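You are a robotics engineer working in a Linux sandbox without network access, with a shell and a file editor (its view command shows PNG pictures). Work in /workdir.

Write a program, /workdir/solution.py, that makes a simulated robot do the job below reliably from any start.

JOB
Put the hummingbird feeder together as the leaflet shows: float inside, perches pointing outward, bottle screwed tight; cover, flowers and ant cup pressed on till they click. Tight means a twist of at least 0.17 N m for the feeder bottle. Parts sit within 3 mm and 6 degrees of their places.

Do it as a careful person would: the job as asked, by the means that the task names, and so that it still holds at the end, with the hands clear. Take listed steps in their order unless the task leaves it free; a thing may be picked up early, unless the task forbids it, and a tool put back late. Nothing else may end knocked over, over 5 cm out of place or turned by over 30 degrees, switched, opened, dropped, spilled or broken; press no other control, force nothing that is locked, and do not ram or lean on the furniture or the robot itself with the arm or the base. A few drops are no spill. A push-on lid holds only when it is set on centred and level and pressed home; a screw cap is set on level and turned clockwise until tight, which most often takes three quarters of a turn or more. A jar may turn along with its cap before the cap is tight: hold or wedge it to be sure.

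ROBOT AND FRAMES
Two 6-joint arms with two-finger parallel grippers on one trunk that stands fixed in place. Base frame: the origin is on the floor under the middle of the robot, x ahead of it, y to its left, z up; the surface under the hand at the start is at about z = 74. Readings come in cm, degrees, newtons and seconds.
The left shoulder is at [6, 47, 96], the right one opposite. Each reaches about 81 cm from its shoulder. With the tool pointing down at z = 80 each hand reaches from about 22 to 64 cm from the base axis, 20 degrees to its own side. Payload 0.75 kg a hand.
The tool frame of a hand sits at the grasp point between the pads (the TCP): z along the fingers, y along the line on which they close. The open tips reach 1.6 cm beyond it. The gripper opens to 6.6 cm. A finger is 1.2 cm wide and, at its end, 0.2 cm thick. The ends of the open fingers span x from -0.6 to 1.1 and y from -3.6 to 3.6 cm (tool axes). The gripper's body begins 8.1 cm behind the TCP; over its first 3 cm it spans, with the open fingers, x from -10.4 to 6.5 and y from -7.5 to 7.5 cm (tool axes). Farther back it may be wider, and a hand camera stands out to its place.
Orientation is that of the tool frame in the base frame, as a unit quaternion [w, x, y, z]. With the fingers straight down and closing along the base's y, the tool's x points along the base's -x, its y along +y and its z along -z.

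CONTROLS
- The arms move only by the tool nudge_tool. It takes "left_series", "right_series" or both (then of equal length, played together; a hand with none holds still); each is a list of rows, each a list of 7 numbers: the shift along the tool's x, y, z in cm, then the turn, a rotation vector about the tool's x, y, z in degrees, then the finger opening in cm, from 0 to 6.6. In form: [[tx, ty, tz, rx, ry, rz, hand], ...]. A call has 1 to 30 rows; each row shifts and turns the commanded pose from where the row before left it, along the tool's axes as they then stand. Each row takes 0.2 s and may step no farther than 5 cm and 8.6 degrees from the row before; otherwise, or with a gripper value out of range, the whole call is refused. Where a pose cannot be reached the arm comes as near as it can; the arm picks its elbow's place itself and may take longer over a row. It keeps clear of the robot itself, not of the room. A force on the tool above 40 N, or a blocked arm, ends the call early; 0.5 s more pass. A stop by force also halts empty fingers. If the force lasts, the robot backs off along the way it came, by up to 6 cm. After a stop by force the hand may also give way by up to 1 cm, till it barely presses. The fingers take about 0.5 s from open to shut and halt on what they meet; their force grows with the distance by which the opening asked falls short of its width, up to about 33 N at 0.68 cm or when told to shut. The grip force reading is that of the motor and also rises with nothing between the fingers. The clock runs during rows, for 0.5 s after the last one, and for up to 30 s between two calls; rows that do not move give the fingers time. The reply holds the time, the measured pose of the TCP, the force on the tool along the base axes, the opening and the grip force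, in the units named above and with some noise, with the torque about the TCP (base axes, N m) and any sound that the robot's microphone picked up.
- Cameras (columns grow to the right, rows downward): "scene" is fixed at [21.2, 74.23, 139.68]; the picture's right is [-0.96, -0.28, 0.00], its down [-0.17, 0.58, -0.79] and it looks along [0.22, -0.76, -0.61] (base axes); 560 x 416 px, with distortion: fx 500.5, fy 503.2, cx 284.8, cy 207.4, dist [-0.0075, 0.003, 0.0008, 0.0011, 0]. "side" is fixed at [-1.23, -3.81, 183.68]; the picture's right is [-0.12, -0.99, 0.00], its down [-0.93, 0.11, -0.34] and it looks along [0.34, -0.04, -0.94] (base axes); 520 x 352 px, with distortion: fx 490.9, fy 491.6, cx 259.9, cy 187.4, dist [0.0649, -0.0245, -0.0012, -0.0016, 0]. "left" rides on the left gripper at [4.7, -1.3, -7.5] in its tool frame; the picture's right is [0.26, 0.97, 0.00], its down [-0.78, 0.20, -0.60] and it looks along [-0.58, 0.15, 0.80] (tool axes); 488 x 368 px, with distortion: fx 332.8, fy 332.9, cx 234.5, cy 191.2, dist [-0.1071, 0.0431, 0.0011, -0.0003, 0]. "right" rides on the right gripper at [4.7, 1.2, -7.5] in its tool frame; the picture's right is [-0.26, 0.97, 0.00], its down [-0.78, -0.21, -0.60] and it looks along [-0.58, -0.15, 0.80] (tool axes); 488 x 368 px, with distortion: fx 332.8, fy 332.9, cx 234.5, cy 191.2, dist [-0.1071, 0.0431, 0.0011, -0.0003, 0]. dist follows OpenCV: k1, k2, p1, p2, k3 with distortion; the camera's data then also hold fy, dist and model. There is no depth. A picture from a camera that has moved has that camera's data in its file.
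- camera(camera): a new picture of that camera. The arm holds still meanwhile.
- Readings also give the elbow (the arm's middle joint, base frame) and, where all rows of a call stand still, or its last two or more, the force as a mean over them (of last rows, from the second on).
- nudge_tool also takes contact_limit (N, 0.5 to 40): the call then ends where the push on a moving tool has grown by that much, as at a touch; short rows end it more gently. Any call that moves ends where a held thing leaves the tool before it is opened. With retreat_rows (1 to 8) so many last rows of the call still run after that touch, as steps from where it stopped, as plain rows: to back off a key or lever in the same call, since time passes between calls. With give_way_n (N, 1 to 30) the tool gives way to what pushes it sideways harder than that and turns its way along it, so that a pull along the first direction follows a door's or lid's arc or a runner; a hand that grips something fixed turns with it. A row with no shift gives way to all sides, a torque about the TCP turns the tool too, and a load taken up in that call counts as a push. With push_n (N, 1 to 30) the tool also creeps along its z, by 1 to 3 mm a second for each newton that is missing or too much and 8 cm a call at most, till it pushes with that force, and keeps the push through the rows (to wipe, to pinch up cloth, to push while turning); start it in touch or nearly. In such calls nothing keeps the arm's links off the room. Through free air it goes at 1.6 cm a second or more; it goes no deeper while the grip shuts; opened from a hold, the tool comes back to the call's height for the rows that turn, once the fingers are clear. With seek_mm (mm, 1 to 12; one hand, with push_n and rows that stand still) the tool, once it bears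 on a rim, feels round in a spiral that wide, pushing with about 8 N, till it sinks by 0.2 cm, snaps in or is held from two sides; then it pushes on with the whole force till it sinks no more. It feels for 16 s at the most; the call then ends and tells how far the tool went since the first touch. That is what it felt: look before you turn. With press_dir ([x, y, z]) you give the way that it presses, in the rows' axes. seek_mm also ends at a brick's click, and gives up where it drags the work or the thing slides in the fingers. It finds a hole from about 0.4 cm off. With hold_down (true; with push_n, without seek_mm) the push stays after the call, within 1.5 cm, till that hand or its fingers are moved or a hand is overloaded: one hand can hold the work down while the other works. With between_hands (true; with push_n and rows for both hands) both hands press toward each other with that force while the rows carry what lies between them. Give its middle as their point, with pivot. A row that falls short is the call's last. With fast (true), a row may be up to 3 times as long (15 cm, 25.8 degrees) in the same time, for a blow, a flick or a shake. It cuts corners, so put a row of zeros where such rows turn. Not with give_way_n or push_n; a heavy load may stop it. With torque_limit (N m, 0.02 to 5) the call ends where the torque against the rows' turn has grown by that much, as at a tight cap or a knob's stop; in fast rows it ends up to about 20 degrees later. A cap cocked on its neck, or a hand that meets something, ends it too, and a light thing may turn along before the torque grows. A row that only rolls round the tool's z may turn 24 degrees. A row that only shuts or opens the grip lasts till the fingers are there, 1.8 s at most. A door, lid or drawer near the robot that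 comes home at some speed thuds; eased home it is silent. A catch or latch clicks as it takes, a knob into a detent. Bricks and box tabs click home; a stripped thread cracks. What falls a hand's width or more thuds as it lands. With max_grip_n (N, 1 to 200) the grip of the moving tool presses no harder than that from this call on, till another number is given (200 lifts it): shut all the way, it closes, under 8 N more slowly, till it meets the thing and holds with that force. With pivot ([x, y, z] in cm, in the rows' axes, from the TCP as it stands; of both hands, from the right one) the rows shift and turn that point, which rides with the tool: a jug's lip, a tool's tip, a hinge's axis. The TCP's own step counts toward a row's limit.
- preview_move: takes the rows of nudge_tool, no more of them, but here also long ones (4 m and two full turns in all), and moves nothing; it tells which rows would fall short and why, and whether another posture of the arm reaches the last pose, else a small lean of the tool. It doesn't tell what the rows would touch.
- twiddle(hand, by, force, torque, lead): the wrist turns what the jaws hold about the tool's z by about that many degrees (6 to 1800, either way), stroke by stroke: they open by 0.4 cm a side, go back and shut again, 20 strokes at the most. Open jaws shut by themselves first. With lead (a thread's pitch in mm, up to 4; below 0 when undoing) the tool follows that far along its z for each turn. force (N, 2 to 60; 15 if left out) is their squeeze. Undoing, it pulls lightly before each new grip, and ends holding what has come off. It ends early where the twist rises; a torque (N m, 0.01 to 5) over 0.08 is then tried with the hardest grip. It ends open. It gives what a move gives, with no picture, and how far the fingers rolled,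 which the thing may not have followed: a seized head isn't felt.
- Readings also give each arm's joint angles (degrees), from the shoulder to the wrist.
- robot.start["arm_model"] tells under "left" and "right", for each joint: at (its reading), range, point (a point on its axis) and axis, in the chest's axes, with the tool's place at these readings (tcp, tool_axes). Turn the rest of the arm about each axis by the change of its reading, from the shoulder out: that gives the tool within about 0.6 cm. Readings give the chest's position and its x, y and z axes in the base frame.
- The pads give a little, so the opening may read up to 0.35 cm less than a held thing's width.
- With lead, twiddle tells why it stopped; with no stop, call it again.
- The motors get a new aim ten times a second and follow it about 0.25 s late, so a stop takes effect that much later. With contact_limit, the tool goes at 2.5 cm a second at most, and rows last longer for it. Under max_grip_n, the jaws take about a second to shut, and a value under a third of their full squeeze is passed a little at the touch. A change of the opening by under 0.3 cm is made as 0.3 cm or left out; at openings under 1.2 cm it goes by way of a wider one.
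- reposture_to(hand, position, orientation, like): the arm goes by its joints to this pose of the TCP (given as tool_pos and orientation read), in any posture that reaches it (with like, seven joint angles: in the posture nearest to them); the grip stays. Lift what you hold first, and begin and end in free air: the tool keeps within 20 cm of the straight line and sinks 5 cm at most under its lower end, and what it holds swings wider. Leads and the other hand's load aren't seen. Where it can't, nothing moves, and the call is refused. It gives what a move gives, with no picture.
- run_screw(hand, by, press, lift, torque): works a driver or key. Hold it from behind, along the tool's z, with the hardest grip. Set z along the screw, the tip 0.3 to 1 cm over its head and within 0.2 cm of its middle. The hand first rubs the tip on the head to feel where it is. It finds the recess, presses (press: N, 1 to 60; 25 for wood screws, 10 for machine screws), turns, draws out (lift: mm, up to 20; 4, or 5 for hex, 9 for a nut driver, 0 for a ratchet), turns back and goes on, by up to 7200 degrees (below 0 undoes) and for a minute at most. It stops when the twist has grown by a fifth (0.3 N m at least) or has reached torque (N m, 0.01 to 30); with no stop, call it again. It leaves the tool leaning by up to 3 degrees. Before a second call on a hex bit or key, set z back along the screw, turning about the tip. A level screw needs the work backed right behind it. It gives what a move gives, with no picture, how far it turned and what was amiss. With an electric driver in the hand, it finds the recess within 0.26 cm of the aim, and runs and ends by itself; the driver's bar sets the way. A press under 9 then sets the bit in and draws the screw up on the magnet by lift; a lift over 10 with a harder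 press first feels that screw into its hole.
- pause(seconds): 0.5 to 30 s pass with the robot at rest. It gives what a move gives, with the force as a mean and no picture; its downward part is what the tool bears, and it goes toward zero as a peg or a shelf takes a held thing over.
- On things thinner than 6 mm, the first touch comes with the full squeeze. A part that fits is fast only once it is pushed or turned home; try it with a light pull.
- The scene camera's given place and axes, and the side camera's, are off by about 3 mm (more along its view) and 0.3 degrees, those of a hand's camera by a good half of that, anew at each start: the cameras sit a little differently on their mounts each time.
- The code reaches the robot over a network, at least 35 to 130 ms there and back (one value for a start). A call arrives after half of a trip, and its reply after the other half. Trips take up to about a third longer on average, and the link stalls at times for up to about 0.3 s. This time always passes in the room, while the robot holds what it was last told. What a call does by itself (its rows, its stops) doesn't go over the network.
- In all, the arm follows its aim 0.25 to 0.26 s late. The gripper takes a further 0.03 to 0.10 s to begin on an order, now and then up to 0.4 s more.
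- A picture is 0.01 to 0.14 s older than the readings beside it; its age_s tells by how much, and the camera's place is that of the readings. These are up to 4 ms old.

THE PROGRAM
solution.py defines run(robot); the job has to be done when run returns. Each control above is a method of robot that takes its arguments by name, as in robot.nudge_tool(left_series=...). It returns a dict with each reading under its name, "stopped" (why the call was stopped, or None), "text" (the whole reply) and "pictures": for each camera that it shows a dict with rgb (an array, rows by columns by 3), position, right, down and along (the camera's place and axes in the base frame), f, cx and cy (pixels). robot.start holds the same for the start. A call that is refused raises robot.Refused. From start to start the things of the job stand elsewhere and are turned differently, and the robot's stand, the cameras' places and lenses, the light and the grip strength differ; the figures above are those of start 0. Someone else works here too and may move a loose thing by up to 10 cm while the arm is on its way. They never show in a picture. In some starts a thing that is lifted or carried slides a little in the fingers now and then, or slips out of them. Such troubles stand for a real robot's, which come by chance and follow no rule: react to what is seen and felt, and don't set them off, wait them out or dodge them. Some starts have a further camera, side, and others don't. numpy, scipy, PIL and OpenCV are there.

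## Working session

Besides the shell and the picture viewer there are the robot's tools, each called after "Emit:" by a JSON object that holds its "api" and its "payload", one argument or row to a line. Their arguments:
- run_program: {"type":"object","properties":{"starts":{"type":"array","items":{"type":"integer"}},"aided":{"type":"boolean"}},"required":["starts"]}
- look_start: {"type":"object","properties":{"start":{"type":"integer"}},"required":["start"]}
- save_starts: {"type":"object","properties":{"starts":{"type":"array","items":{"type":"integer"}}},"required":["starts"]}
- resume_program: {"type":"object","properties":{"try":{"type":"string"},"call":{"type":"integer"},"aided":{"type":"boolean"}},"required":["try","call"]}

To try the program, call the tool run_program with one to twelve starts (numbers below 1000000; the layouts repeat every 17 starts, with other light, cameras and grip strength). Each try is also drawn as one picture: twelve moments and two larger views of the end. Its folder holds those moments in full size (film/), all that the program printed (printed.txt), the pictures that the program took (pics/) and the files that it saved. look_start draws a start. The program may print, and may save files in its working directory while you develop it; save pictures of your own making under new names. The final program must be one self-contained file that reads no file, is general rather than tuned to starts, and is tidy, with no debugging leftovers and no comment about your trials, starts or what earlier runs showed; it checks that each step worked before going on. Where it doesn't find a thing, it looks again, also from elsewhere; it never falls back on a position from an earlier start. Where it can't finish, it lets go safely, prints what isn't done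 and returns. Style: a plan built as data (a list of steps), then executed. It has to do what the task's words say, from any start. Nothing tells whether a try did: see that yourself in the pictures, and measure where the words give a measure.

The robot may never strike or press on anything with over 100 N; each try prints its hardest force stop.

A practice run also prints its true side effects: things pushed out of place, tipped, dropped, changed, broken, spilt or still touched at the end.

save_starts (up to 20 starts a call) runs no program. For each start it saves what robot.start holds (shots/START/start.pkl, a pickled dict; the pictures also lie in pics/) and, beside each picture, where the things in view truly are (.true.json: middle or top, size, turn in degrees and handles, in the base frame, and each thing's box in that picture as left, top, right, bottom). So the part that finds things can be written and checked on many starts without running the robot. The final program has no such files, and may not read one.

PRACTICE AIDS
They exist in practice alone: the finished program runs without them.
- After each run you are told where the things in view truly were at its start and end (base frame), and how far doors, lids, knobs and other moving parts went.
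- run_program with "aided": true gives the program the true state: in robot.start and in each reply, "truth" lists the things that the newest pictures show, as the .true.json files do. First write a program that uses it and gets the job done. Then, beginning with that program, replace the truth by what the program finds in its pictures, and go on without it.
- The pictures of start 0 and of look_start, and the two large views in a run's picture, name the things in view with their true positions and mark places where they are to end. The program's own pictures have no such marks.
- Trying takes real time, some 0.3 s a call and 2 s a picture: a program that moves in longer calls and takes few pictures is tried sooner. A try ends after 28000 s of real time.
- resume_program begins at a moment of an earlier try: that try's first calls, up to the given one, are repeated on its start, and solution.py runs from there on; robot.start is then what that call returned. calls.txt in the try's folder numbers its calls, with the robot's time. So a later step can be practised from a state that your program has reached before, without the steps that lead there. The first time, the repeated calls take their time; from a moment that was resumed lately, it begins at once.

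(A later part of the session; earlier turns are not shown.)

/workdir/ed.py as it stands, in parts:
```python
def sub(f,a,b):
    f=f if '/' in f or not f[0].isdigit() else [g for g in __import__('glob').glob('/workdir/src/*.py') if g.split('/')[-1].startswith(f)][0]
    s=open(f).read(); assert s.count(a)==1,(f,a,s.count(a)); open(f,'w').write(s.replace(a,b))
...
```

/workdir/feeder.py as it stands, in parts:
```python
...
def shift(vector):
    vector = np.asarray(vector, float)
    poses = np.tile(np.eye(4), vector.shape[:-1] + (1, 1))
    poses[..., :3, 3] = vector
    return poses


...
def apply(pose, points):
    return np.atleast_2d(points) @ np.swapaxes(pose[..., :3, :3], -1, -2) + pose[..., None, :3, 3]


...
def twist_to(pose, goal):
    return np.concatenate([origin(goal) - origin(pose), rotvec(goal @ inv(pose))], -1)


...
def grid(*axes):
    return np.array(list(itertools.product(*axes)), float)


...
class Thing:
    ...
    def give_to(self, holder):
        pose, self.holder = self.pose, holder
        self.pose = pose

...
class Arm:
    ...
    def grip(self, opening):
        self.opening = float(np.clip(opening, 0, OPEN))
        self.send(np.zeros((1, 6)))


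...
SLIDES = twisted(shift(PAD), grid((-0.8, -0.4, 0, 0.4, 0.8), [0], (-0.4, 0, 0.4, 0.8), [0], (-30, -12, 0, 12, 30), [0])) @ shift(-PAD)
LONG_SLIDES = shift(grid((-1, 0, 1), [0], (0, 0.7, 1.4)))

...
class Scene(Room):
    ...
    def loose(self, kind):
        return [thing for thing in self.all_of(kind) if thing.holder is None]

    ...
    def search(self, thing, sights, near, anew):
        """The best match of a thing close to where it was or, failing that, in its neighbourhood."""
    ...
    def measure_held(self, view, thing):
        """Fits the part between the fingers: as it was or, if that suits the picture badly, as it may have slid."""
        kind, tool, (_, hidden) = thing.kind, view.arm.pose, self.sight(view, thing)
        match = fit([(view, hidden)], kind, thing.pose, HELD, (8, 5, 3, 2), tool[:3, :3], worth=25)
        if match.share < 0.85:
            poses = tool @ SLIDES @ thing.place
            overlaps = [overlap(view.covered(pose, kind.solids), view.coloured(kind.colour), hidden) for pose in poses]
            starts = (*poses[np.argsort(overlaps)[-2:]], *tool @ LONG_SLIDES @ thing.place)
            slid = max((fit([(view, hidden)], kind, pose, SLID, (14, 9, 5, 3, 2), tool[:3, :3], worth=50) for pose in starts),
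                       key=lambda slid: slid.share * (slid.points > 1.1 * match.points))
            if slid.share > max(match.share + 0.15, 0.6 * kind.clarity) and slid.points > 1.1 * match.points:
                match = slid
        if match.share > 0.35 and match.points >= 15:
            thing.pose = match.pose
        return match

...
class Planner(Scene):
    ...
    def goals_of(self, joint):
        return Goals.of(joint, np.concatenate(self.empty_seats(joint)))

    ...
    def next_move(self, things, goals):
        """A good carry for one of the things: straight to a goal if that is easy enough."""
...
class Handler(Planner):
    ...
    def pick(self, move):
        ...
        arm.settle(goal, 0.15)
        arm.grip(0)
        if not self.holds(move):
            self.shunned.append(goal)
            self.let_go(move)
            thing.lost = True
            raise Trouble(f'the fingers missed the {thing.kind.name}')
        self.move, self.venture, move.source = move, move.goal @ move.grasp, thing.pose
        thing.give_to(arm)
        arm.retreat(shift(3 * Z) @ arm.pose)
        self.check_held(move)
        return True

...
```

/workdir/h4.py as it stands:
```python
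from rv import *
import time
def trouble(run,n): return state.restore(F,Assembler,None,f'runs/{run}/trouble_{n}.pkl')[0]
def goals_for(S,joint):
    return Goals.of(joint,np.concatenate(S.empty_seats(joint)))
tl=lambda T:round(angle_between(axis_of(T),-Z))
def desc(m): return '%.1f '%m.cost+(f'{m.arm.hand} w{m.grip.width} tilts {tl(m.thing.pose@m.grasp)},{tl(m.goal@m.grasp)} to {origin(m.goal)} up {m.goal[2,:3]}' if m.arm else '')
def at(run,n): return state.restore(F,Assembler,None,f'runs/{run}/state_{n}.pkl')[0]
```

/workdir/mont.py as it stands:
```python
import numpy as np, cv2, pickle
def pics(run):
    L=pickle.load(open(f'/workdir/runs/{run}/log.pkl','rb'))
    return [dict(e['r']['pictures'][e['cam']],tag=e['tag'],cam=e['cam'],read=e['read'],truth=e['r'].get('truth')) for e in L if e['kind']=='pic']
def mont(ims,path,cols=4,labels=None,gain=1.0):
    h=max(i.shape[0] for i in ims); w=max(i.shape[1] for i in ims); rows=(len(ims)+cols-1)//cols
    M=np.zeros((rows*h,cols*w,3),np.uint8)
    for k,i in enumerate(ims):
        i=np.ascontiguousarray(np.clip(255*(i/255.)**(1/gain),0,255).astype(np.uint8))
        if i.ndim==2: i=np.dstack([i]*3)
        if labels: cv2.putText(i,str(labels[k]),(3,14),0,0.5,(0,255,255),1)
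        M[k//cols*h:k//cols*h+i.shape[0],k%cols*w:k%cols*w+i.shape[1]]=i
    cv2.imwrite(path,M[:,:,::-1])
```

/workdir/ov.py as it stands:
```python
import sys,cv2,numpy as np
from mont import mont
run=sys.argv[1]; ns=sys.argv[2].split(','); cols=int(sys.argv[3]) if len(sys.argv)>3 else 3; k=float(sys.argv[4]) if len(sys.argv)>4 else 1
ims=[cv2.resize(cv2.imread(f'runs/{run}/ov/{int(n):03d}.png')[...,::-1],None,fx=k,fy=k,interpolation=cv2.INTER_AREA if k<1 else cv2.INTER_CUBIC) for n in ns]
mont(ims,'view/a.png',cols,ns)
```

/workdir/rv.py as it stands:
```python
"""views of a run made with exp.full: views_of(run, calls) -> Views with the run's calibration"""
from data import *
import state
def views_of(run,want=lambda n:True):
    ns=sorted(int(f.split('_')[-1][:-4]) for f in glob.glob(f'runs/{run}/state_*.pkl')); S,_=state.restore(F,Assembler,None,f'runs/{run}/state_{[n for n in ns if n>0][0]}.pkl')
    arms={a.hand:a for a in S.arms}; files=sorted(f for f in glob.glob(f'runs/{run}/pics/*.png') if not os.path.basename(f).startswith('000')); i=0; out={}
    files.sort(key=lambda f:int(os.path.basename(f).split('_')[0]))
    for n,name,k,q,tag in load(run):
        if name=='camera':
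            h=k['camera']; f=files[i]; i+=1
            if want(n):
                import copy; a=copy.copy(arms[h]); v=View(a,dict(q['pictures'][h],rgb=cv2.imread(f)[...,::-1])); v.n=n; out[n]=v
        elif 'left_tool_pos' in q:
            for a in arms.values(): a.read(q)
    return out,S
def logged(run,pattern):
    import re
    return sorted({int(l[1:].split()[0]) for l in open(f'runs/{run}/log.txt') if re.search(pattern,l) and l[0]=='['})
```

```bash
cd /workdir && python ov.py 048_start187 577,721,723,726 2; cp view/a.png view/b.png; python ov.py 048_start195 538,541,628,631 2
```

```text
(no output)
```

View /workdir/view/b.png

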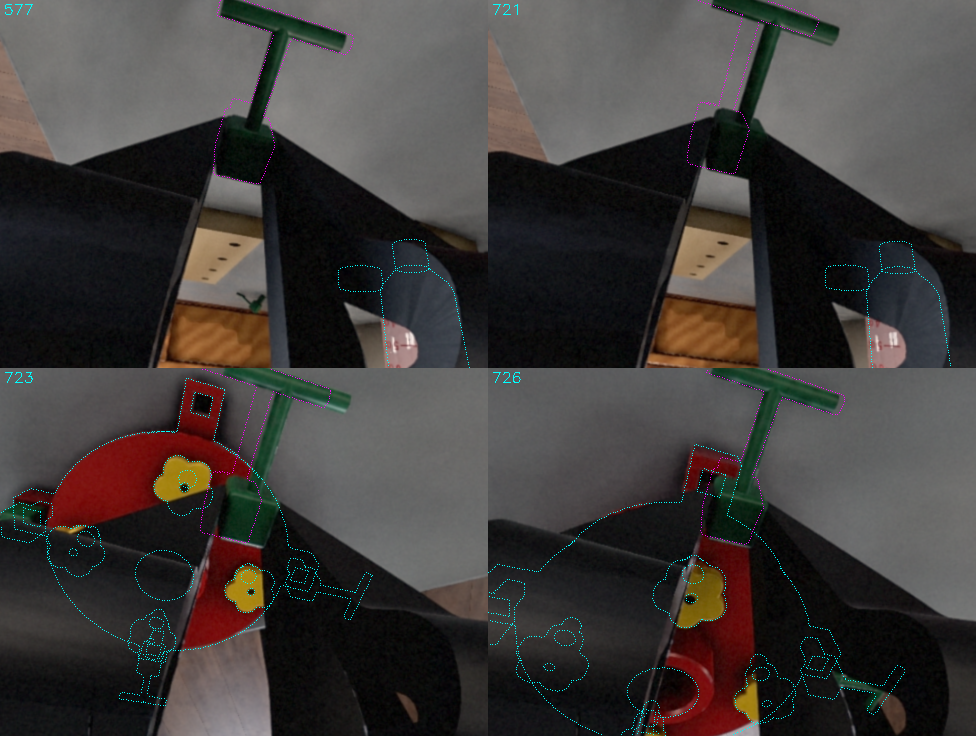

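View /workdir/view/a.png

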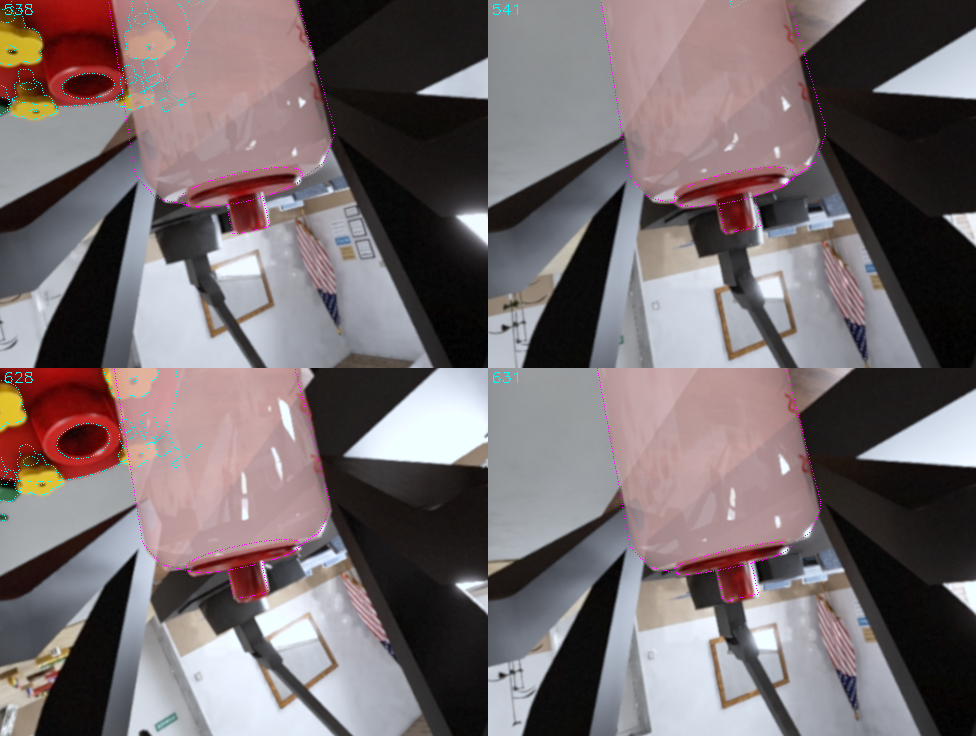

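```bash
cd /workdir && sed -n '1,60p' src/30_vision.py | grep -n "HELD\|SLID\|KNOWN\|SEATED\|LEVEL\|LOOSE\|RESTING"; grep -n "^HELD\|^SLID\|^KNOWN\|^SEATED\|^LEVEL\|^LOOSE\|^RESTING" src/*.py; cat > n3.py <<'E'
import glob,re,numpy as np
for f in sorted(glob.glob('runs/039_*/log.txt')+glob.glob('runs/04[68]_*/log.txt')):
    arm=None; out={'left':[],'right':[]}; n=0
    for l in open(f):
        m=re.search(r'\] grip (left|right)',l)
        if m: arm=m[1]
        n+='SINK' in l
        m=re.search(r'measure_held (.*?) ([\d.]+)/(\d+) \[(.*?)\]',l)
        if m and arm:
            ch=np.array(m[4].split(),float); out[arm].append('%s%.2f%s'%(m[1][:1],np.hypot(*ch[:2]),'!' if float(m[2])<.6 and m[1]!='bottle' else '')); arm=None
    print(f[5:17],n,'L',' '.join(out['left']),'| R',' '.join(out['right']))
E
python n3.py
```

```text
5:RESTING = np.array([1.5, 1.5, 0.03, 0.2, 0.2, 15])
6:KNOWN = np.array([1.5, 1.5, 0.08, 1, 1, 15])
7:LOOSE = np.array([1.5, 1.5, 1.5, 8, 8, 15])
8:LEVEL = np.array([0.4, 0.4, 0.08, 0.15, 0.15, 2])
9:SEATED = np.array([0.06, 0.06, 0.06, 1, 1, 2])
10:HELD = np.array([0.1, 0.1, 0.1, 1.5, 1.5, 2])
11:SLID = np.array([0.4, 0.1, 0.4, 2, 6, 2])
src/30_vision.py:5:RESTING = np.array([1.5, 1.5, 0.03, 0.2, 0.2, 15])
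src/30_vision.py:6:KNOWN = np.array([1.5, 1.5, 0.08, 1, 1, 15])
src/30_vision.py:7:LOOSE = np.array([1.5, 1.5, 1.5, 8, 8, 15])
src/30_vision.py:8:LEVEL = np.array([0.4, 0.4, 0.08, 0.15, 0.15, 2])
src/30_vision.py:9:SEATED = np.array([0.06, 0.06, 0.06, 1, 1, 2])
src/30_vision.py:10:HELD = np.array([0.1, 0.1, 0.1, 1.5, 1.5, 2])
src/30_vision.py:11:SLID = np.array([0.4, 0.1, 0.4, 2, 6, 2])
src/60_scene.py:4:SLIDES = twisted(shift(PAD), grid((-0.8, -0.4, 0, 0.4, 0.8), [0], (-0.4, 0, 0.4, 0.8), [0], (-30, -12, 0, 12, 30), [0])) @ shift(-PAD)
src/90_assembly.py:3:SEATED_WITHIN = np.array([0.35, 0.35, 0.35, 8, 8, 15])
039_start162 0 L f0.26 | R 
039_start163 27 L f0.18 c0.04 f0.04 f0.28 f0.06 f0.22 | R f0.08 f0.00! f0.00! f0.15 p0.06 p0.08 p0.03 p0.14 p0.28 b0.14 a0.04 a0.03
039_start164 26 L f0.04 c0.17 f0.04 f0.05 f0.13 f0.21! | R f0.16 p0.22 p0.05 p0.06 b0.10 p0.25 p0.02 b0.03 a0.11
039_start165 14 L f0.36 c0.04 f0.02 f0.18 f0.04 f0.01 f0.10 p0.14 p0.18 p0.06 p0.11 a0.07 a0.08 | R p0.03 p0.04 p0.04 b0.11 a0.09
039_start167 20 L f0.07 c0.07 f0.06 f0.09 f0.22 f0.02 p0.03 p0.09 p0.08 | R p0.09 p0.09 p0.07 p0.11 b0.01 a0.16
039_start168 20 L f0.09 c0.02 f0.03 f0.04 f0.08 f0.06 f0.01 p0.03 p0.02 b0.15 | R p0.06 p0.06 p0.06 p0.06 a0.04
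039_start169 13 L f0.11 c0.54 c0.04 f0.08 f0.08 f0.11 f0.06 p0.06 | R f0.09! p0.17 p0.08 p0.01 p0.09 p0.04 b0.03 b0.01 a0.08
039_start170 25 L c0.06 f0.11 f0.15 f0.11 f0.04 f0.08 f0.05! p0.29 | R f0.10! p0.09 p0.09 p0.06 b0.02 a0.14
039_start171 43 L f0.08 c0.08 f0.12 f0.06 f0.11 f0.23 f0.04! p0.13 p0.02 p0.05 p0.13 p0.08 p0.06 p0.04 | R p0.11 p0.14 b0.11 b0.05 b0.08 a0.06
039_start172 13 L f0.13 c0.08 f0.06 f0.17 f0.05 f0.15 f0.06 | R p0.05 p0.16 p0.10 p0.15 p0.03 p0.14 p0.10 b0.09 a0.02
039_start173 13 L f0.12 c0.01 f0.04 f0.14 f0.09 f0.25 f0.04! p0.05 p0.27 p0.08 | R p0.16 p0.04 p0.09 p0.12 b0.04 a0.13
039_start174 14 L f0.14 c0.04 f0.12 f0.06 f0.12 f0.19 p0.10 p0.09 p0.12 p0.06 | R f0.06 p0.03 p0.06 p0.15 b0.17 a0.13
046_start175 12 L f0.04 c0.09 f0.05 f0.03 f0.09 f0.12 f0.04 f0.09 f0.10 p0.10 p0.10 p0.03 p0.06 b0.13 a0.13 | R p0.10 p0.01 p0.26 b0.04 a0.14
046_start176 23 L f0.09 c0.11 f0.12 f0.08 f0.17 f0.06 | R p0.05 p0.07 p0.09 p0.16 p0.18 p0.11 p0.09 b0.28 a0.11 a0.06
046_start177 30 L f0.03 c0.14 f0.09 f0.07 f0.06 f0.08 p0.06 p0.06 | R f0.18! p0.05 p0.04 p0.22 p0.16 b0.08 a0.25
046_start178 16 L f0.03 c0.03 f0.09 f0.09 f0.12 f0.06 f0.09 p0.16 p0.01 | R p0.08 p0.04 p0.00 p0.04 p0.13 b0.08 a0.10
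046_start179 20 L f0.04 c0.02 f0.11 f0.09 f0.05 f0.04 f0.17 p0.26 p0.06 p0.02 p0.09 b0.08 a0.07 | R p0.10 p0.26 a0.09
046_start180 36 L f0.21 c0.06 f0.13 f0.11 f0.25 f0.01 | R f0.04 f0.15 f0.12 p0.25 p0.06 p0.12 p0.16 p0.02 b0.09 a0.09 a0.14
046_start181 12 L f0.04 c0.12 f0.09 f0.11 f0.03 | R f0.07 f0.03! p0.08 p0.17 p0.05 p0.44 p0.15 b0.05 a0.10
046_start182 13 L f0.27 c0.16 f0.07! f0.16 f0.06 f0.06 f0.09 p0.13 p0.05 p0.16 p0.13 a0.03 | R p0.18 p0.04 p0.19 b0.06 a0.03
046_start183 15 L f0.08 c0.11 f0.10 f0.13 f0.04 f0.08 | R f0.09! p0.06 p0.09 p0.02 p0.22 p0.03 b0.20 b0.17 a0.11
046_start184 14 L f0.11 c0.22 f0.10 f0.09 f0.08 f0.06 p0.04 p0.03 | R p0.03 p0.04 p0.12 p0.14 b0.02 a0.29
046_start185 7 L f0.13 c0.09 f0.01 f0.06 f0.17 | R 
046_start186 16 L f0.06 c0.00 f0.02 f0.14 f0.05 f0.05 p0.02 | R f0.05! p0.05 p0.07 p0.12 p0.06 p0.03 b0.01 b0.09 a0.10
048_start187 38 L c0.31! f0.25 f0.29 f0.14 f0.30 f0.18 f0.14 p0.38 p0.27 p0.35 p0.04! | R f0.04 p0.06 p0.00 p0.08 b0.07 a0.17
048_start188 14 L f0.09 c0.17 f0.11 f0.04 f0.12 f0.06 f0.17! p0.13 p0.06 p0.03 p0.11 | R p0.02 p0.02 b0.13 a0.02
048_start189 15 L f0.14 c0.04 f0.03 f0.10 f0.21 f0.06 f0.05 | R p0.14 p0.23 p0.02 p0.16 p0.10 p0.15 p0.16 b0.04 a0.09
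048_start190 13 L f0.09 c0.16 f0.13 f0.06 f0.04 f0.10 f0.04! p0.09 p0.23 p0.05 a0.04 | R p0.05 p0.15 p0.06 p0.07 b0.24 a0.18
048_start191 13 L f0.09 c0.06 f0.05 f0.03 f0.03 f0.12 f0.08! p0.05 p0.09 | R f0.18 p0.29 p0.03 p0.11 p0.08 b0.11 a0.16
048_start192 21 L f0.15 c0.04 f0.05 f0.23 f0.14 f0.07 f0.06 p0.03 p0.11 p0.09 p0.06 b0.04 a0.16 | R p0.01 p0.07 p0.71 b0.04 a0.01
048_start193 24 L f0.09! c0.14 f0.06 f0.06 f0.14 f0.04 | R p0.03 p0.19 p0.04 p0.04 p0.01 p0.07 p0.04 b0.21 a0.14 a0.07
048_start194 17 L f0.08 c0.01 f0.09 f0.11 f0.11 f0.07 p0.19 p0.16 | R f0.09! p0.05 p0.03 p0.02 p0.05 b0.00 a0.00
048_start195 28 L f0.05 c0.04 f0.04 f0.09 f0.03 f0.20 f0.03 p0.22 p0.03 | R p0.18 p0.12 p0.00 p0.16 p0.04 b0.15 a0.11
048_start196 13 L f0.16 c0.08 f0.10 f0.12 f0.03 f0.03 p0.08 p0.06 p0.10 p0.04 b0.17 a0.08 | R p0.08 p0.77 a0.16
048_start197 21 L f0.10 c0.09 f0.06 f0.02 f0.10 | R f0.19 f0.10 p0.03 p0.09 p0.01 p0.03 p0.05 b0.14 a0.09 a0.08
048_start198 17 L f0.07 c0.05 f0.10 f0.02 f0.08 | R f0.14 f0.02! p0.08 p0.23 p0.08 b0.06 p0.14 b0.17 a0.07
```

```bash
cd /workdir && cat > n4.py <<'E'
from h4 import *
run='048_start187'
V,_=views_of(run,lambda n:n in(342,504,577,721,723,726))
S=at(run,333); mv=S.next_move(S.loose(PERCH),S.goals_of(PERCH_IN_LUG)); print(desc(mv))
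th=mv.thing
base=F.LONG_SLIDES[:9]
for name,L in (('old',base),('new',np.concatenate([base,shift([[0,.3,0],[0,-.3,0]])]))):
    F.LONG_SLIDES=L
    for n,v in V.items():
        th.holder=v.arm; th.place=inv(mv.grasp); S.things=[th]; m=S.measure_held(v,th)
        print(name,n,'%.2f %d'%(m.share,m.points),twist_to(inv(mv.grasp),th.place).round(2))
E
python n4.py
```

```text
1.8 left w1.3 tilts 28,10 to [31.72  2.64 76.49] up [-0.  0.  1.]
old 342 0.98 190 [-0.09  0.26 -0.06 -0.46  0.84  0.3 ]
old 504 0.98 188 [ 0.1   0.27 -0.19 -0.29  0.49  0.11]
old 577 0.98 186 [ 0.1   0.26 -0.12 -0.74  0.46  0.71]
old 721 0.97 182 [ 0.32  0.24 -0.09 -0.3   1.79  1.13]
old 723 0.90 171 [ 0.24  0.2  -0.01 -0.19  1.01  1.23]
old 726 0.91 173 [ 0.28  0.24 -0.02 -0.15  0.98  1.25]
new 342 0.98 190 [-0.09  0.26 -0.06 -0.46  0.84  0.3 ]
new 504 0.98 188 [ 0.1   0.27 -0.19 -0.29  0.49  0.11]
new 577 0.98 186 [ 0.1   0.26 -0.12 -0.74  0.46  0.71]
new 721 0.97 182 [ 0.32  0.24 -0.09 -0.3   1.79  1.13]
new 723 0.90 171 [ 0.24  0.2  -0.01 -0.19  1.01  1.23]
new 726 0.91 173 [ 0.28  0.24 -0.02 -0.15  0.98  1.25]
```

```bash
cd /workdir && sed -i 's/th.place=inv(mv.grasp); S.things/th.place=shift([0,-.17,0])@inv(mv.grasp); S.things/' n4.py && python n4.py
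```

```text
1.8 left w1.3 tilts 28,10 to [31.72  2.64 76.49] up [-0.  0.  1.]
old 342 0.66 129 [ 0.1   0.15 -0.19  0.49 14.98  0.16]
old 504 0.88 167 [ 0.11  0.25 -0.16  1.17  3.96  0.25]
old 577 0.71 135 [ 0.21  0.16 -0.16  0.36 12.56  0.94]
old 721 0.96 179 [ 0.32  0.24 -0.11 -0.13  1.85  1.21]
old 723 0.89 167 [ 0.26  0.17 -0.11 -0.04  1.84  1.26]
old 726 0.88 163 [ 0.29  0.22 -0.    0.56  4.18  1.26]
new 342 0.98 188 [-0.09  0.27 -0.06 -0.49  0.8   0.21]
new 504 0.97 187 [ 0.1   0.28 -0.19 -0.25  0.45  0.11]
new 577 0.97 186 [ 0.1   0.27 -0.13 -0.93  0.47  0.63]
new 721 0.96 179 [ 0.32  0.24 -0.11 -0.13  1.85  1.21]
new 723 0.91 172 [ 0.25  0.2  -0.03 -0.43  1.43  1.05]
new 726 0.91 172 [ 0.29  0.24 -0.05 -1.13  1.35  1.  ]
```

```bash
cd /workdir && python - <<'E'
from ed import *
sub('60','LONG_SLIDES = shift(grid((-1, 0, 1), [0], (0, 0.7, 1.4)))','SHIFTS = shift(np.vstack([grid((-1, 0, 1), [0], (0, 0.7, 1.4)), 0.3 * Y, -0.3 * Y]))')
sub('60','*tool @ LONG_SLIDES @ thing.place','*tool @ SHIFTS @ thing.place')
sub('80','''        thing.give_to(arm)
''','''        thing.give_to(arm)
        thing.place = shift(-apply(thing.place, move.grip.centre)[0] * Y) @ thing.place
''')
E
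./build.sh; sed -n '1,/^def fit/p' src/30_vision.py; sed -n '110,$p' src/35_recognition.py; cat src/40_calibration.py
```

```text
2266 feeder.py
# ---------------------------------------------------------------- pictures

CONTRASTS = {'red': [(1, -0.6, -0.4)], 'pink': [(1, -0.6, -0.4), (0, 0, 0.4)], 'green': [(-0.8, 0.7, -0.2)],
             'yellow': [(0.5, 0.5, -1)], 'tan': [(1, 0, -1)], 'white': [(1 / 3,) * 3], 'dark': [(-1 / 3,) * 3]}
RESTING = np.array([1.5, 1.5, 0.03, 0.2, 0.2, 15])
KNOWN = np.array([1.5, 1.5, 0.08, 1, 1, 15])
LOOSE = np.array([1.5, 1.5, 1.5, 8, 8, 15])
LEVEL = np.array([0.4, 0.4, 0.08, 0.15, 0.15, 2])
SEATED = np.array([0.06, 0.06, 0.06, 1, 1, 2])
HELD = np.array([0.1, 0.1, 0.1, 1.5, 1.5, 2])
SLID = np.array([0.4, 0.1, 0.4, 2, 6, 2])


def has_colour(pixels, colour):
    red, green, blue = np.moveaxis(pixels, -1, 0)
    level = np.maximum(np.maximum(red, green), blue) + 12
    warm, cool = (red - green) / level, (green - blue) / level
    if colour == 'red':
        return (warm > 0.3) & (cool < 0.15)
    if colour == 'pink':
        return (warm > 0.06) & (warm < 0.5) & (cool < 0.06) | (level > 250)
    if colour == 'green':
        return (cool - warm > 0.2) & (warm < -0.08) & (cool > 0.03)
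    if colour == 'yellow':
        return (warm > 0) & (warm < 0.42) & (cool > 0.36)
    if colour == 'tan':
        return (warm > 0) & (warm + cool > 0.2) & (cool > 0.1) & (cool < 0.42)
    return (np.abs(warm) < 0.13) & (np.abs(cool) < 0.13) & (np.abs(warm + cool) < 0.22)


def sample(image, spots):
    spots = spots.astype(np.float32)
    return cv2.remap(image, spots[..., 0], spots[..., 1], cv2.INTER_LINEAR, borderMode=cv2.BORDER_REPLICATE)


def project(lens, points):
    """Pixels of points given in the camera's frame."""
    return points[..., :2] / np.maximum(points[..., 2:], 0.5) * lens[[0, 1], [0, 1]] + lens[:2, 2]


def silhouette(lens, size, pose, solids):
    """The pixels covered by solids that have this pose in the camera's frame."""
    mask = np.zeros(size[::-1], np.uint8)
    for solid in solids:
        corners = np.clip(project(lens, apply(pose, solid)), -4000, 4000)
        cv2.fillConvexPoly(mask, cv2.convexHull(np.int32(np.round(corners * 16))), 1, shift=4)
    return mask


def grown(mask, pixels):
    return cv2.dilate(mask, cv2.getStructuringElement(cv2.MORPH_ELLIPSE, (2 * pixels + 1,) * 2))


def filled(mask):
    contours, _ = cv2.findContours(mask, cv2.RETR_EXTERNAL, cv2.CHAIN_APPROX_SIMPLE)
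    return cv2.drawContours(mask.copy(), contours, -1, 1, cv2.FILLED)


def finger_mask(arm, gap):
    fingers = [np.vstack([finger(gap, side, z) for z in (PAD[2], -4.5, -6.2)]) for side in (-1, 1)]
    bumps = [box((0, 2.6), side * (gap / 2 + np.array([0, 2.2])), (-6.2, -4.4)) for side in (-1, 1)]
    return grown(silhouette(arm.lens, arm.picture_size, inv(arm.eye), fingers + bumps), 5)


class View:
    """A picture of a hand camera, freed of distortion and colour cast."""

    def __init__(self, arm, data):
        self.arm, self.lens, self.size = arm, arm.lens, arm.picture_size
        camera = pose_from([data['right'], data['down'], data['along']], data['position'])
        self.q = arm.angles(camera @ inv(arm.mount))
        maps = cv2.initUndistortRectifyMap(self.lens, np.array(data['dist'], float), None, self.lens,
                                           tuple(map(int, self.size)), cv2.CV_32FC1)
        self.image = cv2.remap(cv2.GaussianBlur(data['rgb'] / arm.cast, (0, 0), 0.6), *maps, cv2.INTER_LINEAR)
        self.masks, self.blocked = {}, finger_mask(arm, arm.gap)
        self.blocked[:3] = self.blocked[-3:] = self.blocked[:, :3] = self.blocked[:, -3:] = 1

    @property
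    def camera(self):
        return self.arm.tool(self.q) @ self.arm.eye

    def pixels(self, points):
        return project(self.lens, apply(inv(self.camera), points))

    def on_level(self, pixels, height):
        """Where the rays through these pixels meet a level plane."""
        camera = self.camera
        rays = np.concatenate([pixels, np.ones_like(pixels[..., :1])], -1) @ inv(self.lens).T @ camera[:3, :3].T
        return origin(camera) + rays * ((height - camera[2, 3]) / np.minimum(rays[..., 2], -1e-3))[..., None]

    def coloured(self, colour):
        """The pixels of a colour; white is grey that is clearly brighter than the table round it, or amid red."""
        if colour not in self.masks:
            mask = has_colour(self.image, colour)
            if colour == 'white':
                light = self.image.mean(2)
                table = np.where(mask & (self.blocked == 0), light, np.nan)[::4, ::4]
                table = np.uint8(np.nan_to_num(table, nan=np.nanmedian(np.r_[table.ravel(), 60])).clip(0, 255))
                span = int(np.clip(1.1 * self.lens[0, 0] / (self.camera[2, 3] - TABLE), 8, 60))
                table = cv2.resize(cv2.medianBlur(table, 2 * span + 1), light.shape[::-1])
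                mask &= light > np.where(filled(self.coloured('red')), 0.5, 1.25) * table
            self.masks[colour] = cv2.morphologyEx(np.uint8(mask), cv2.MORPH_OPEN, np.ones((3, 3), np.uint8))
        return self.masks[colour]

    def covered(self, pose, solids):
        return silhouette(self.lens, self.size, inv(self.camera) @ pose, solids)

    def hiding(self, things, margin=3):
        """The pixels taken up by the fingers and these things."""
        mask = np.zeros_like(self.blocked)
        for thing in things:
            mask |= self.covered(thing.pose, thing.kind.bulk.solids)
        return grown(mask, margin) | self.blocked

    def outline(self, pose, solids):
        """Points along the outline of the solids, in the camera's frame, with their outward normals in the picture."""
        pose, points, normals = inv(self.camera) @ pose, [], []
        for solid in solids:
            corners = apply(pose, solid)
            pixels = project(self.lens, corners)
            order = cv2.convexHull(pixels.astype(np.float32), returnPoints=False).ravel()
            order = np.r_[order, order[0]]
            sides = np.diff(pixels[order], axis=0)
            lengths = np.r_[0, np.cumsum(norm(sides))]
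            marks = np.arange(1, lengths[-1], max(2.5, lengths[-1] / 400))
            points.append(np.transpose([np.interp(marks, lengths, values) for values in corners[order].T]))
            normals.append(unit(sides[:, ::-1] * [1, -1])[np.searchsorted(lengths, marks) - 1])
        points, normals = np.vstack(points), np.vstack(normals)
        if not len(points):
            return points, normals
        beyond = (project(self.lens, points) + 2 * normals)[:, None]
        keep = sample(silhouette(self.lens, self.size, pose, solids), beyond)[:, 0] == 0
        return points[keep], normals[keep]

    def edges(self, pixels, normals, colour, reach):
        """How far outward from each pixel the colour ends, and whether such an edge is there."""
        steps = np.arange(-reach - 3, reach + 3.1, 0.5)
        strip = sample(self.image, pixels[:, None] + normals[:, None] * steps[:, None])
        level = strip @ np.float32(CONTRASTS[colour]).T
        drop = (level[:, 4:-8] - level[:, 8:-4]).max(-1)
        if colour == 'dark':
            drop *= level[:, 2:-10, 0] > 0.65 * level[:, 10:-2, 0]
        elif colour != 'white':
            inside = has_colour(strip, colour)
            shaded = inside | (strip.max(-1) < 12)
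            drop *= (shaded[:, 2:-10] | shaded[:, 4:-8]) & ~(inside[:, 10:-2] & inside[:, 12:])
        steps = steps[6:-6]
        best = np.clip((drop * np.exp(-0.5 * (steps / reach) ** 2)).argmax(1), 1, len(steps) - 2)
        rows = np.arange(len(best))
        before, at, after = (norm(level[rows, best + k + 5] - level[rows, best + k + 7]) for k in (-1, 0, 1))
        fine = np.clip(0.5 * (before - after) / np.minimum(before - 2 * at + after, -1e-6), -1.5, 1.5)
        return steps[best] + 0.5 * fine, drop[rows, best] > 3

    def misfit(self, kind, pose, hidden, reach):
        """The picture's edges against a model: how they move with its pose, their offsets and which were found."""
        camera, result = self.camera, [np.zeros((0, 8))]
        for colour, solids in ((kind.colour, kind.solids), *kind.patches.items()):
            points, normals = self.outline(pose, solids)
            if not len(points) or colour == 'dark' and axis_of(pose) @ unit(origin(camera) - origin(pose)) < 0.3:
                continue
            pixels = project(self.lens, points)
            offsets, found = self.edges(pixels, normals, colour, reach)
            free = sample(hidden, np.stack([pixels, pixels + normals * (offsets * found)[:, None]], 1)).max(1) == 0
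            slope = np.c_[normals, -(normals * points[:, :2]).sum(1) / points[:, 2]] * self.lens[0, 0] / points[:, 2:]
            slope = slope @ camera[:3, :3].T
            lever = np.radians(np.cross(apply(camera, points) - origin(pose), slope))
            result.append(np.c_[slope, lever, offsets, found][free])
        return np.vstack(result)


@dataclass
class Match:
    """A fitted pose, how firmly the edges fix it, and the share and number of edge points that agree."""
    pose: np.ndarray
    firmness: np.ndarray
    share: float
    points: int
    score: float = 0.0


def fit(sights, kind, pose, spread, reaches=(8, 5, 3, 2, 2), axes=np.eye(3), worth=np.inf):

def candidates(view, kind, hidden, allowed):
    """The blobs that are of the size of this kind of part and lie where `allowed` says."""
    found = []
    for blob in blobs(view, kind.colour, hidden):
        spot = view.on_level(middle(blob), TABLE + kind.looks.centre[2])
        size = np.sqrt(blob.sum() / np.pi) * norm(spot - origin(view.camera)) / view.lens[0, 0] / kind.looks.radius
        if 0.15 < size < 1.35 and allowed(spot):
            found.append(blob)
    return found


def raised(sights, kind, pose):
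    """The pose moved toward the last camera till it suits all the sights: the part may lie on something."""
    toward = origin(sights[-1][0].camera) - apply(pose, kind.looks.centre)[0]
    return max(shift(np.outer(np.arange(0, 5, 0.3), toward / toward[2])) @ pose, key=lambda pose: sum(
        overlap(view.covered(pose, kind.solids), view.coloured(kind.colour), hidden) for view, hidden in sights))


def recognise(sights, kind, blob, spread=RESTING, turns=None):
    """The best match of a part to a blob of the last of the sights."""
    view, hidden = sights[-1]
    poses = guesses(view, kind, blob, hidden, resting_turns(kind) if turns is None else turns)
    if spread is LOOSE and len(sights) > 1:
        poses = [raised(sights, kind, pose) for pose in poses]
    return best_of(refine(sights, kind, pose, spread) for pose in poses)


# ---------------------------------------------------------------- the table seen from above

CELL = 0.4
MAP = grid(np.arange(12, 92, CELL), np.arange(-84, 84, CELL), [TABLE]).reshape(200, 420, 3)


def from_above(views, height, measure):
    """The mean of a measure of the pictures, laid out on a level plane over the table."""
    total = count = 0
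    for view in views:
        pixels = view.pixels(MAP + height * Z)
        seen = sample(view.blocked, pixels) == 0
        total, count = total + seen * measure(sample(view.image, pixels)), count + seen
    return np.float32(total / np.maximum(count, 1))


def step_along(image, axis):
    return np.roll(image, -2, axis) - np.roll(image, 2, axis)


def find_table(views):
    """The lowest and the highest x and y of the table top, which is greyer than all round it."""
    def warmth(image):
        return (image[..., 0] - image[..., 2]) / (image.max(2) + 12)

    xs, ys = MAP[:, 0, 0], MAP[0, :, 1]
    tint = from_above(views, 0, warmth)
    ahead = np.clip(step_along(tint, 0), -0.1, 0.1)[:, np.abs(ys) < 60].mean(1)
    aside = np.median(np.clip(step_along(tint, 1), -0.3, 0.3)[(xs > 30) & (xs < 66)], 0)
    near = np.where((xs > 16) & (xs < 42), ahead, 0)
    far, right, left = ahead * ((xs > 58) & (xs < 90)), aside * (np.abs(ys + 63.5) < 18.5), aside * (np.abs(ys - 63.5) < 18.5)
    return (np.array([xs[near.argmin()] if near.min() < -0.05 else 18, ys[right.argmin()] if right.min() < -0.05 else -80]),
            np.array([xs[far.argmax()] if far.max() > 0.02 else 90, ys[left.argmax()] if left.max() > 0.05 else 80]))


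def find_leaflet(views, wall):
    """The leaflet's board, found by the step to white along its lower edge."""
    steps = from_above(views, 0.2, lambda image: np.clip(step_along(np.log(image.min(2) + 10), 0), -0.2, 0.5))
    steps[(MAP[..., 0] < 42) | (MAP[..., 0] > wall - 5)] = 0
    best, along = (-np.inf,), np.arange(-62, 63)
    for yaw in range(-24, 25):
        line = np.zeros((61, 125), np.float32)
        cells = np.int32(np.round(np.outer(along, turn(Z, yaw)[:2, 1]))) + [30, 62]
        line[cells[:, 0], cells[:, 1]] = np.where(np.abs(along) * CELL < 21, 1, -1)
        score = cv2.filter2D(steps, -1, line, borderType=cv2.BORDER_CONSTANT)
        best = max(best, (score.max(), yaw, score.argmax()))
    foot = shift(MAP.reshape(-1, 3)[best[2]]) @ turn(Z, best[1])
    return fixture('leaflet', (-0.3, 2), (-21.7, 21.7), (0, 31), foot @ turn(Y, 29.7))


def find_blocks(views, parts, allowed):
    """The wooden blocks on the table, on which parts may lie."""
    tan = np.uint8(from_above(views, 1.7, lambda image: has_colour(image, 'tan')) > 0.55)
    tan, blocks = cv2.morphologyEx(tan, cv2.MORPH_OPEN, np.ones((3, 3))), []
    for contour in (contour for mask in (cv2.morphologyEx(tan, cv2.MORPH_CLOSE, np.ones((7, 7))), tan)
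                    for contour in cv2.findContours(mask, cv2.RETR_EXTERNAL, cv2.CHAIN_APPROX_SIMPLE)[0]):
        centre, size, yaw = cv2.minAreaRect(np.float32(MAP[contour[:, 0, 1], contour[:, 0, 0], :2]))
        spot = np.array([*centre, TABLE])
        if min(size) > 2.5 and 5 < max(size) < 25 and allowed(spot) and all(block.distance(spot[None]) > 1 for block in blocks):
            pose = shift(spot) @ turn(Z, yaw + 90 * (size[1] > size[0]))
            sights = [(view, view.hiding(parts)) for view in views if in_sight(view, BLOCKS[2], pose, view.blocked) > 0.2]
            tries = [(kind, pose @ shift(along * X)) for kind in BLOCKS[:2] for along in (-1.5, 0, 1.5)]
            if max(size) < 12:
                tries = [(BLOCKS[2], shift(ahead * X) @ pose @ turn(Z, yaw)) for ahead in (0, 2.5) for yaw in (0, 30, 60)]
            fits = [(kind, refine(sights, kind, start, RESTING)) for kind, start in tries if sights]
            kind, match = max(fits, key=lambda entry: entry[1].score, default=(None, best_of([])))
            if match.score > 0.45:
                blocks.append(Thing(kind, match.pose))
    return blocks
# ---------------------------------------------------------------- calibration

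class Calibration:
    """Finds the arms' errors from sightings of things that rest level on the table.

    A stay is a thing's pose for as long as nothing moves it; all its sightings must agree.
    """
    LEVEL = np.diag(1 / np.array([50, 50, 0.03, 0.15, 0.15, 500]))
    NOISE = np.diag(np.square([0.02, 0.02, 0.03, 0.1, 0.1, 0.1]))

    def __init__(self, arms):
        self.arms, self.stays, self.sightings = arms, [], []

    def begin_stay(self, pose):
        self.stays.append(pose)

    def add(self, view, match):
        axes = np.kron(np.eye(2), view.camera[:3, :3])
        scatter = axes.T @ np.linalg.inv(match.firmness + 1e-3 * np.eye(6)) @ axes + self.NOISE
        weight = np.linalg.inv(np.linalg.cholesky(scatter))
        self.sightings.append((view.arm, view.q, inv(view.camera) @ match.pose, weight, len(self.stays) - 1))
        for _ in range(4):
            self.improve()

    def improve(self):
        """One Gauss-Newton step on the errors of both arms and on all stays."""
        size = 30 + 6 * len(self.stays)
        normal, pull = np.zeros((size, size)), np.zeros(size)

        def demand(columns, slopes, misses):
            normal[np.ix_(columns, columns)] += slopes.T @ slopes
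            pull[columns] -= slopes.T @ misses

        for index, arm in enumerate(self.arms):
            demand(15 * index + np.arange(15), np.diag(1 / CALIBRATION_SPREAD), arm.error / CALIBRATION_SPREAD)
        for index, stay in enumerate(self.stays):
            misses = np.r_[0, 0, stay[2, 3] - TABLE, np.degrees(np.cross(Z, axis_of(stay)))]
            demand(30 + 6 * index + np.arange(6), self.LEVEL, self.LEVEL @ misses)
        for arm, q, seen, weight, index in self.sightings:
            camera = arm.tool(q) @ arm.eye
            weight = weight @ np.kron(np.eye(2), camera[:3, :3].T)
            misses = weight @ twist_to(self.stays[index], camera @ seen)
            slopes = weight @ np.c_[arm.error_effects(q, origin(camera @ seen)), -np.eye(6)]
            trust = 1 / np.sqrt(np.hypot(1, norm(misses) / 5))
            demand(np.r_[15 * self.arms.index(arm) + np.arange(15), 30 + 6 * index + np.arange(6)],
                   trust * slopes, trust * misses)
        step = np.linalg.solve(normal, pull)
        for index, arm in enumerate(self.arms):
            arm.error = arm.error + step[15 * index:15 * index + 15]
        self.stays = [twisted(stay, twist) for stay, twist in zip(self.stays, step[30:].reshape(-1, 6))]
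```

```bash
cd /workdir; ls view scratch | head -120 | tr '\n' ' '
```

```text
scratch: calls.pkl data.pkl dev_solution.py drop_1.txt drop_1_038_start153_7_0.pkl drop_1_038_start155_14_0.pkl drop_2.txt drop_2_037_start146_16_0.pkl drop_2_038_start160_12_0.pkl dry_a.txt dry_c.txt dry_d.txt dry_e1.txt dry_e2.txt dry_f1.txt dry_f2.txt feeder_11a.py feeder_old.py fr.pkl held_bottle.pkl j10.txt j13_g.npy j13_m.npy j13_o.npy j6.txt log.txt mix_10.pkl mix_48.pkl mix_6.pkl mix_a.txt noway.pkl od1.txt old solution_034.py src_034 src_036 src_036b src_038 src_039 src_046 src_048 src_ctx7a src_ctx8a src_ctx9a tmp1.pkl tmp2.pkl  view: a.png b.png c.png m_scene0.png m_scene1.png m_side0.png m_side1.png 
```

```bash
cd /workdir && for f in runs/04[68]_*/log.txt; do echo -n "${f:14:3}: "; grep -h STROKE $f | awk '{printf "%s/%s ", $5,$6}'; echo; done; awk 'length>130' feeder.py | wc -l; awk '{print length}' feeder.py | sort -n | tail -3; cp -r src scratch/src_049
```

```text
175: 288/0.00 288/0.00 288/0.00 43/0.24 
176: 288/0.00 288/0.00 288/0.00 26/0.23 
177: 288/0.00 288/0.00 288/0.00 30/0.25 
178: 288/0.00 288/0.00 288/0.00 33/0.23 
179: 288/0.00 288/0.00 288/0.00 212/0.23 
180: 288/0.00 288/0.00 288/0.00 36/0.27 
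181: 288/0.00 288/0.00 288/0.00 38/0.28 
182: 288/0.00 288/0.00 287/0.00 37/0.26 
183: 288/0.00 288/0.00 288/0.00 36/0.23 
184: 288/0.00 288/0.00 288/0.00 37/0.28 
185: 
186: 288/0.00 287/0.00 288/0.00 32/0.23 
187: 288/0.00 288/0.00 288/0.00 54/0.27 
188: 288/0.00 288/0.00 288/0.00 30/0.25 
189: 288/0.00 288/0.00 287/0.00 35/0.24 
190: 288/0.00 288/0.00 288/0.00 38/0.24 
191: 288/0.00 288/0.00 288/0.00 51/0.27 
192: 288/0.00 288/0.00 288/0.00 36/0.27 
193: 288/0.00 288/0.00 288/0.00 34/0.23 
194: 288/0.00 288/0.00 288/0.00 27/0.23 
195: 288/0.00 288/0.00 288/0.00 46/0.24 
196: 288/0.00 288/0.00 288/0.00 32/0.24 
197: 288/0.00 288/0.00 288/0.00 35/0.25 
198: 287/0.00 288/0.00 288/0.00 34/0.24 
10
134
134
134
```

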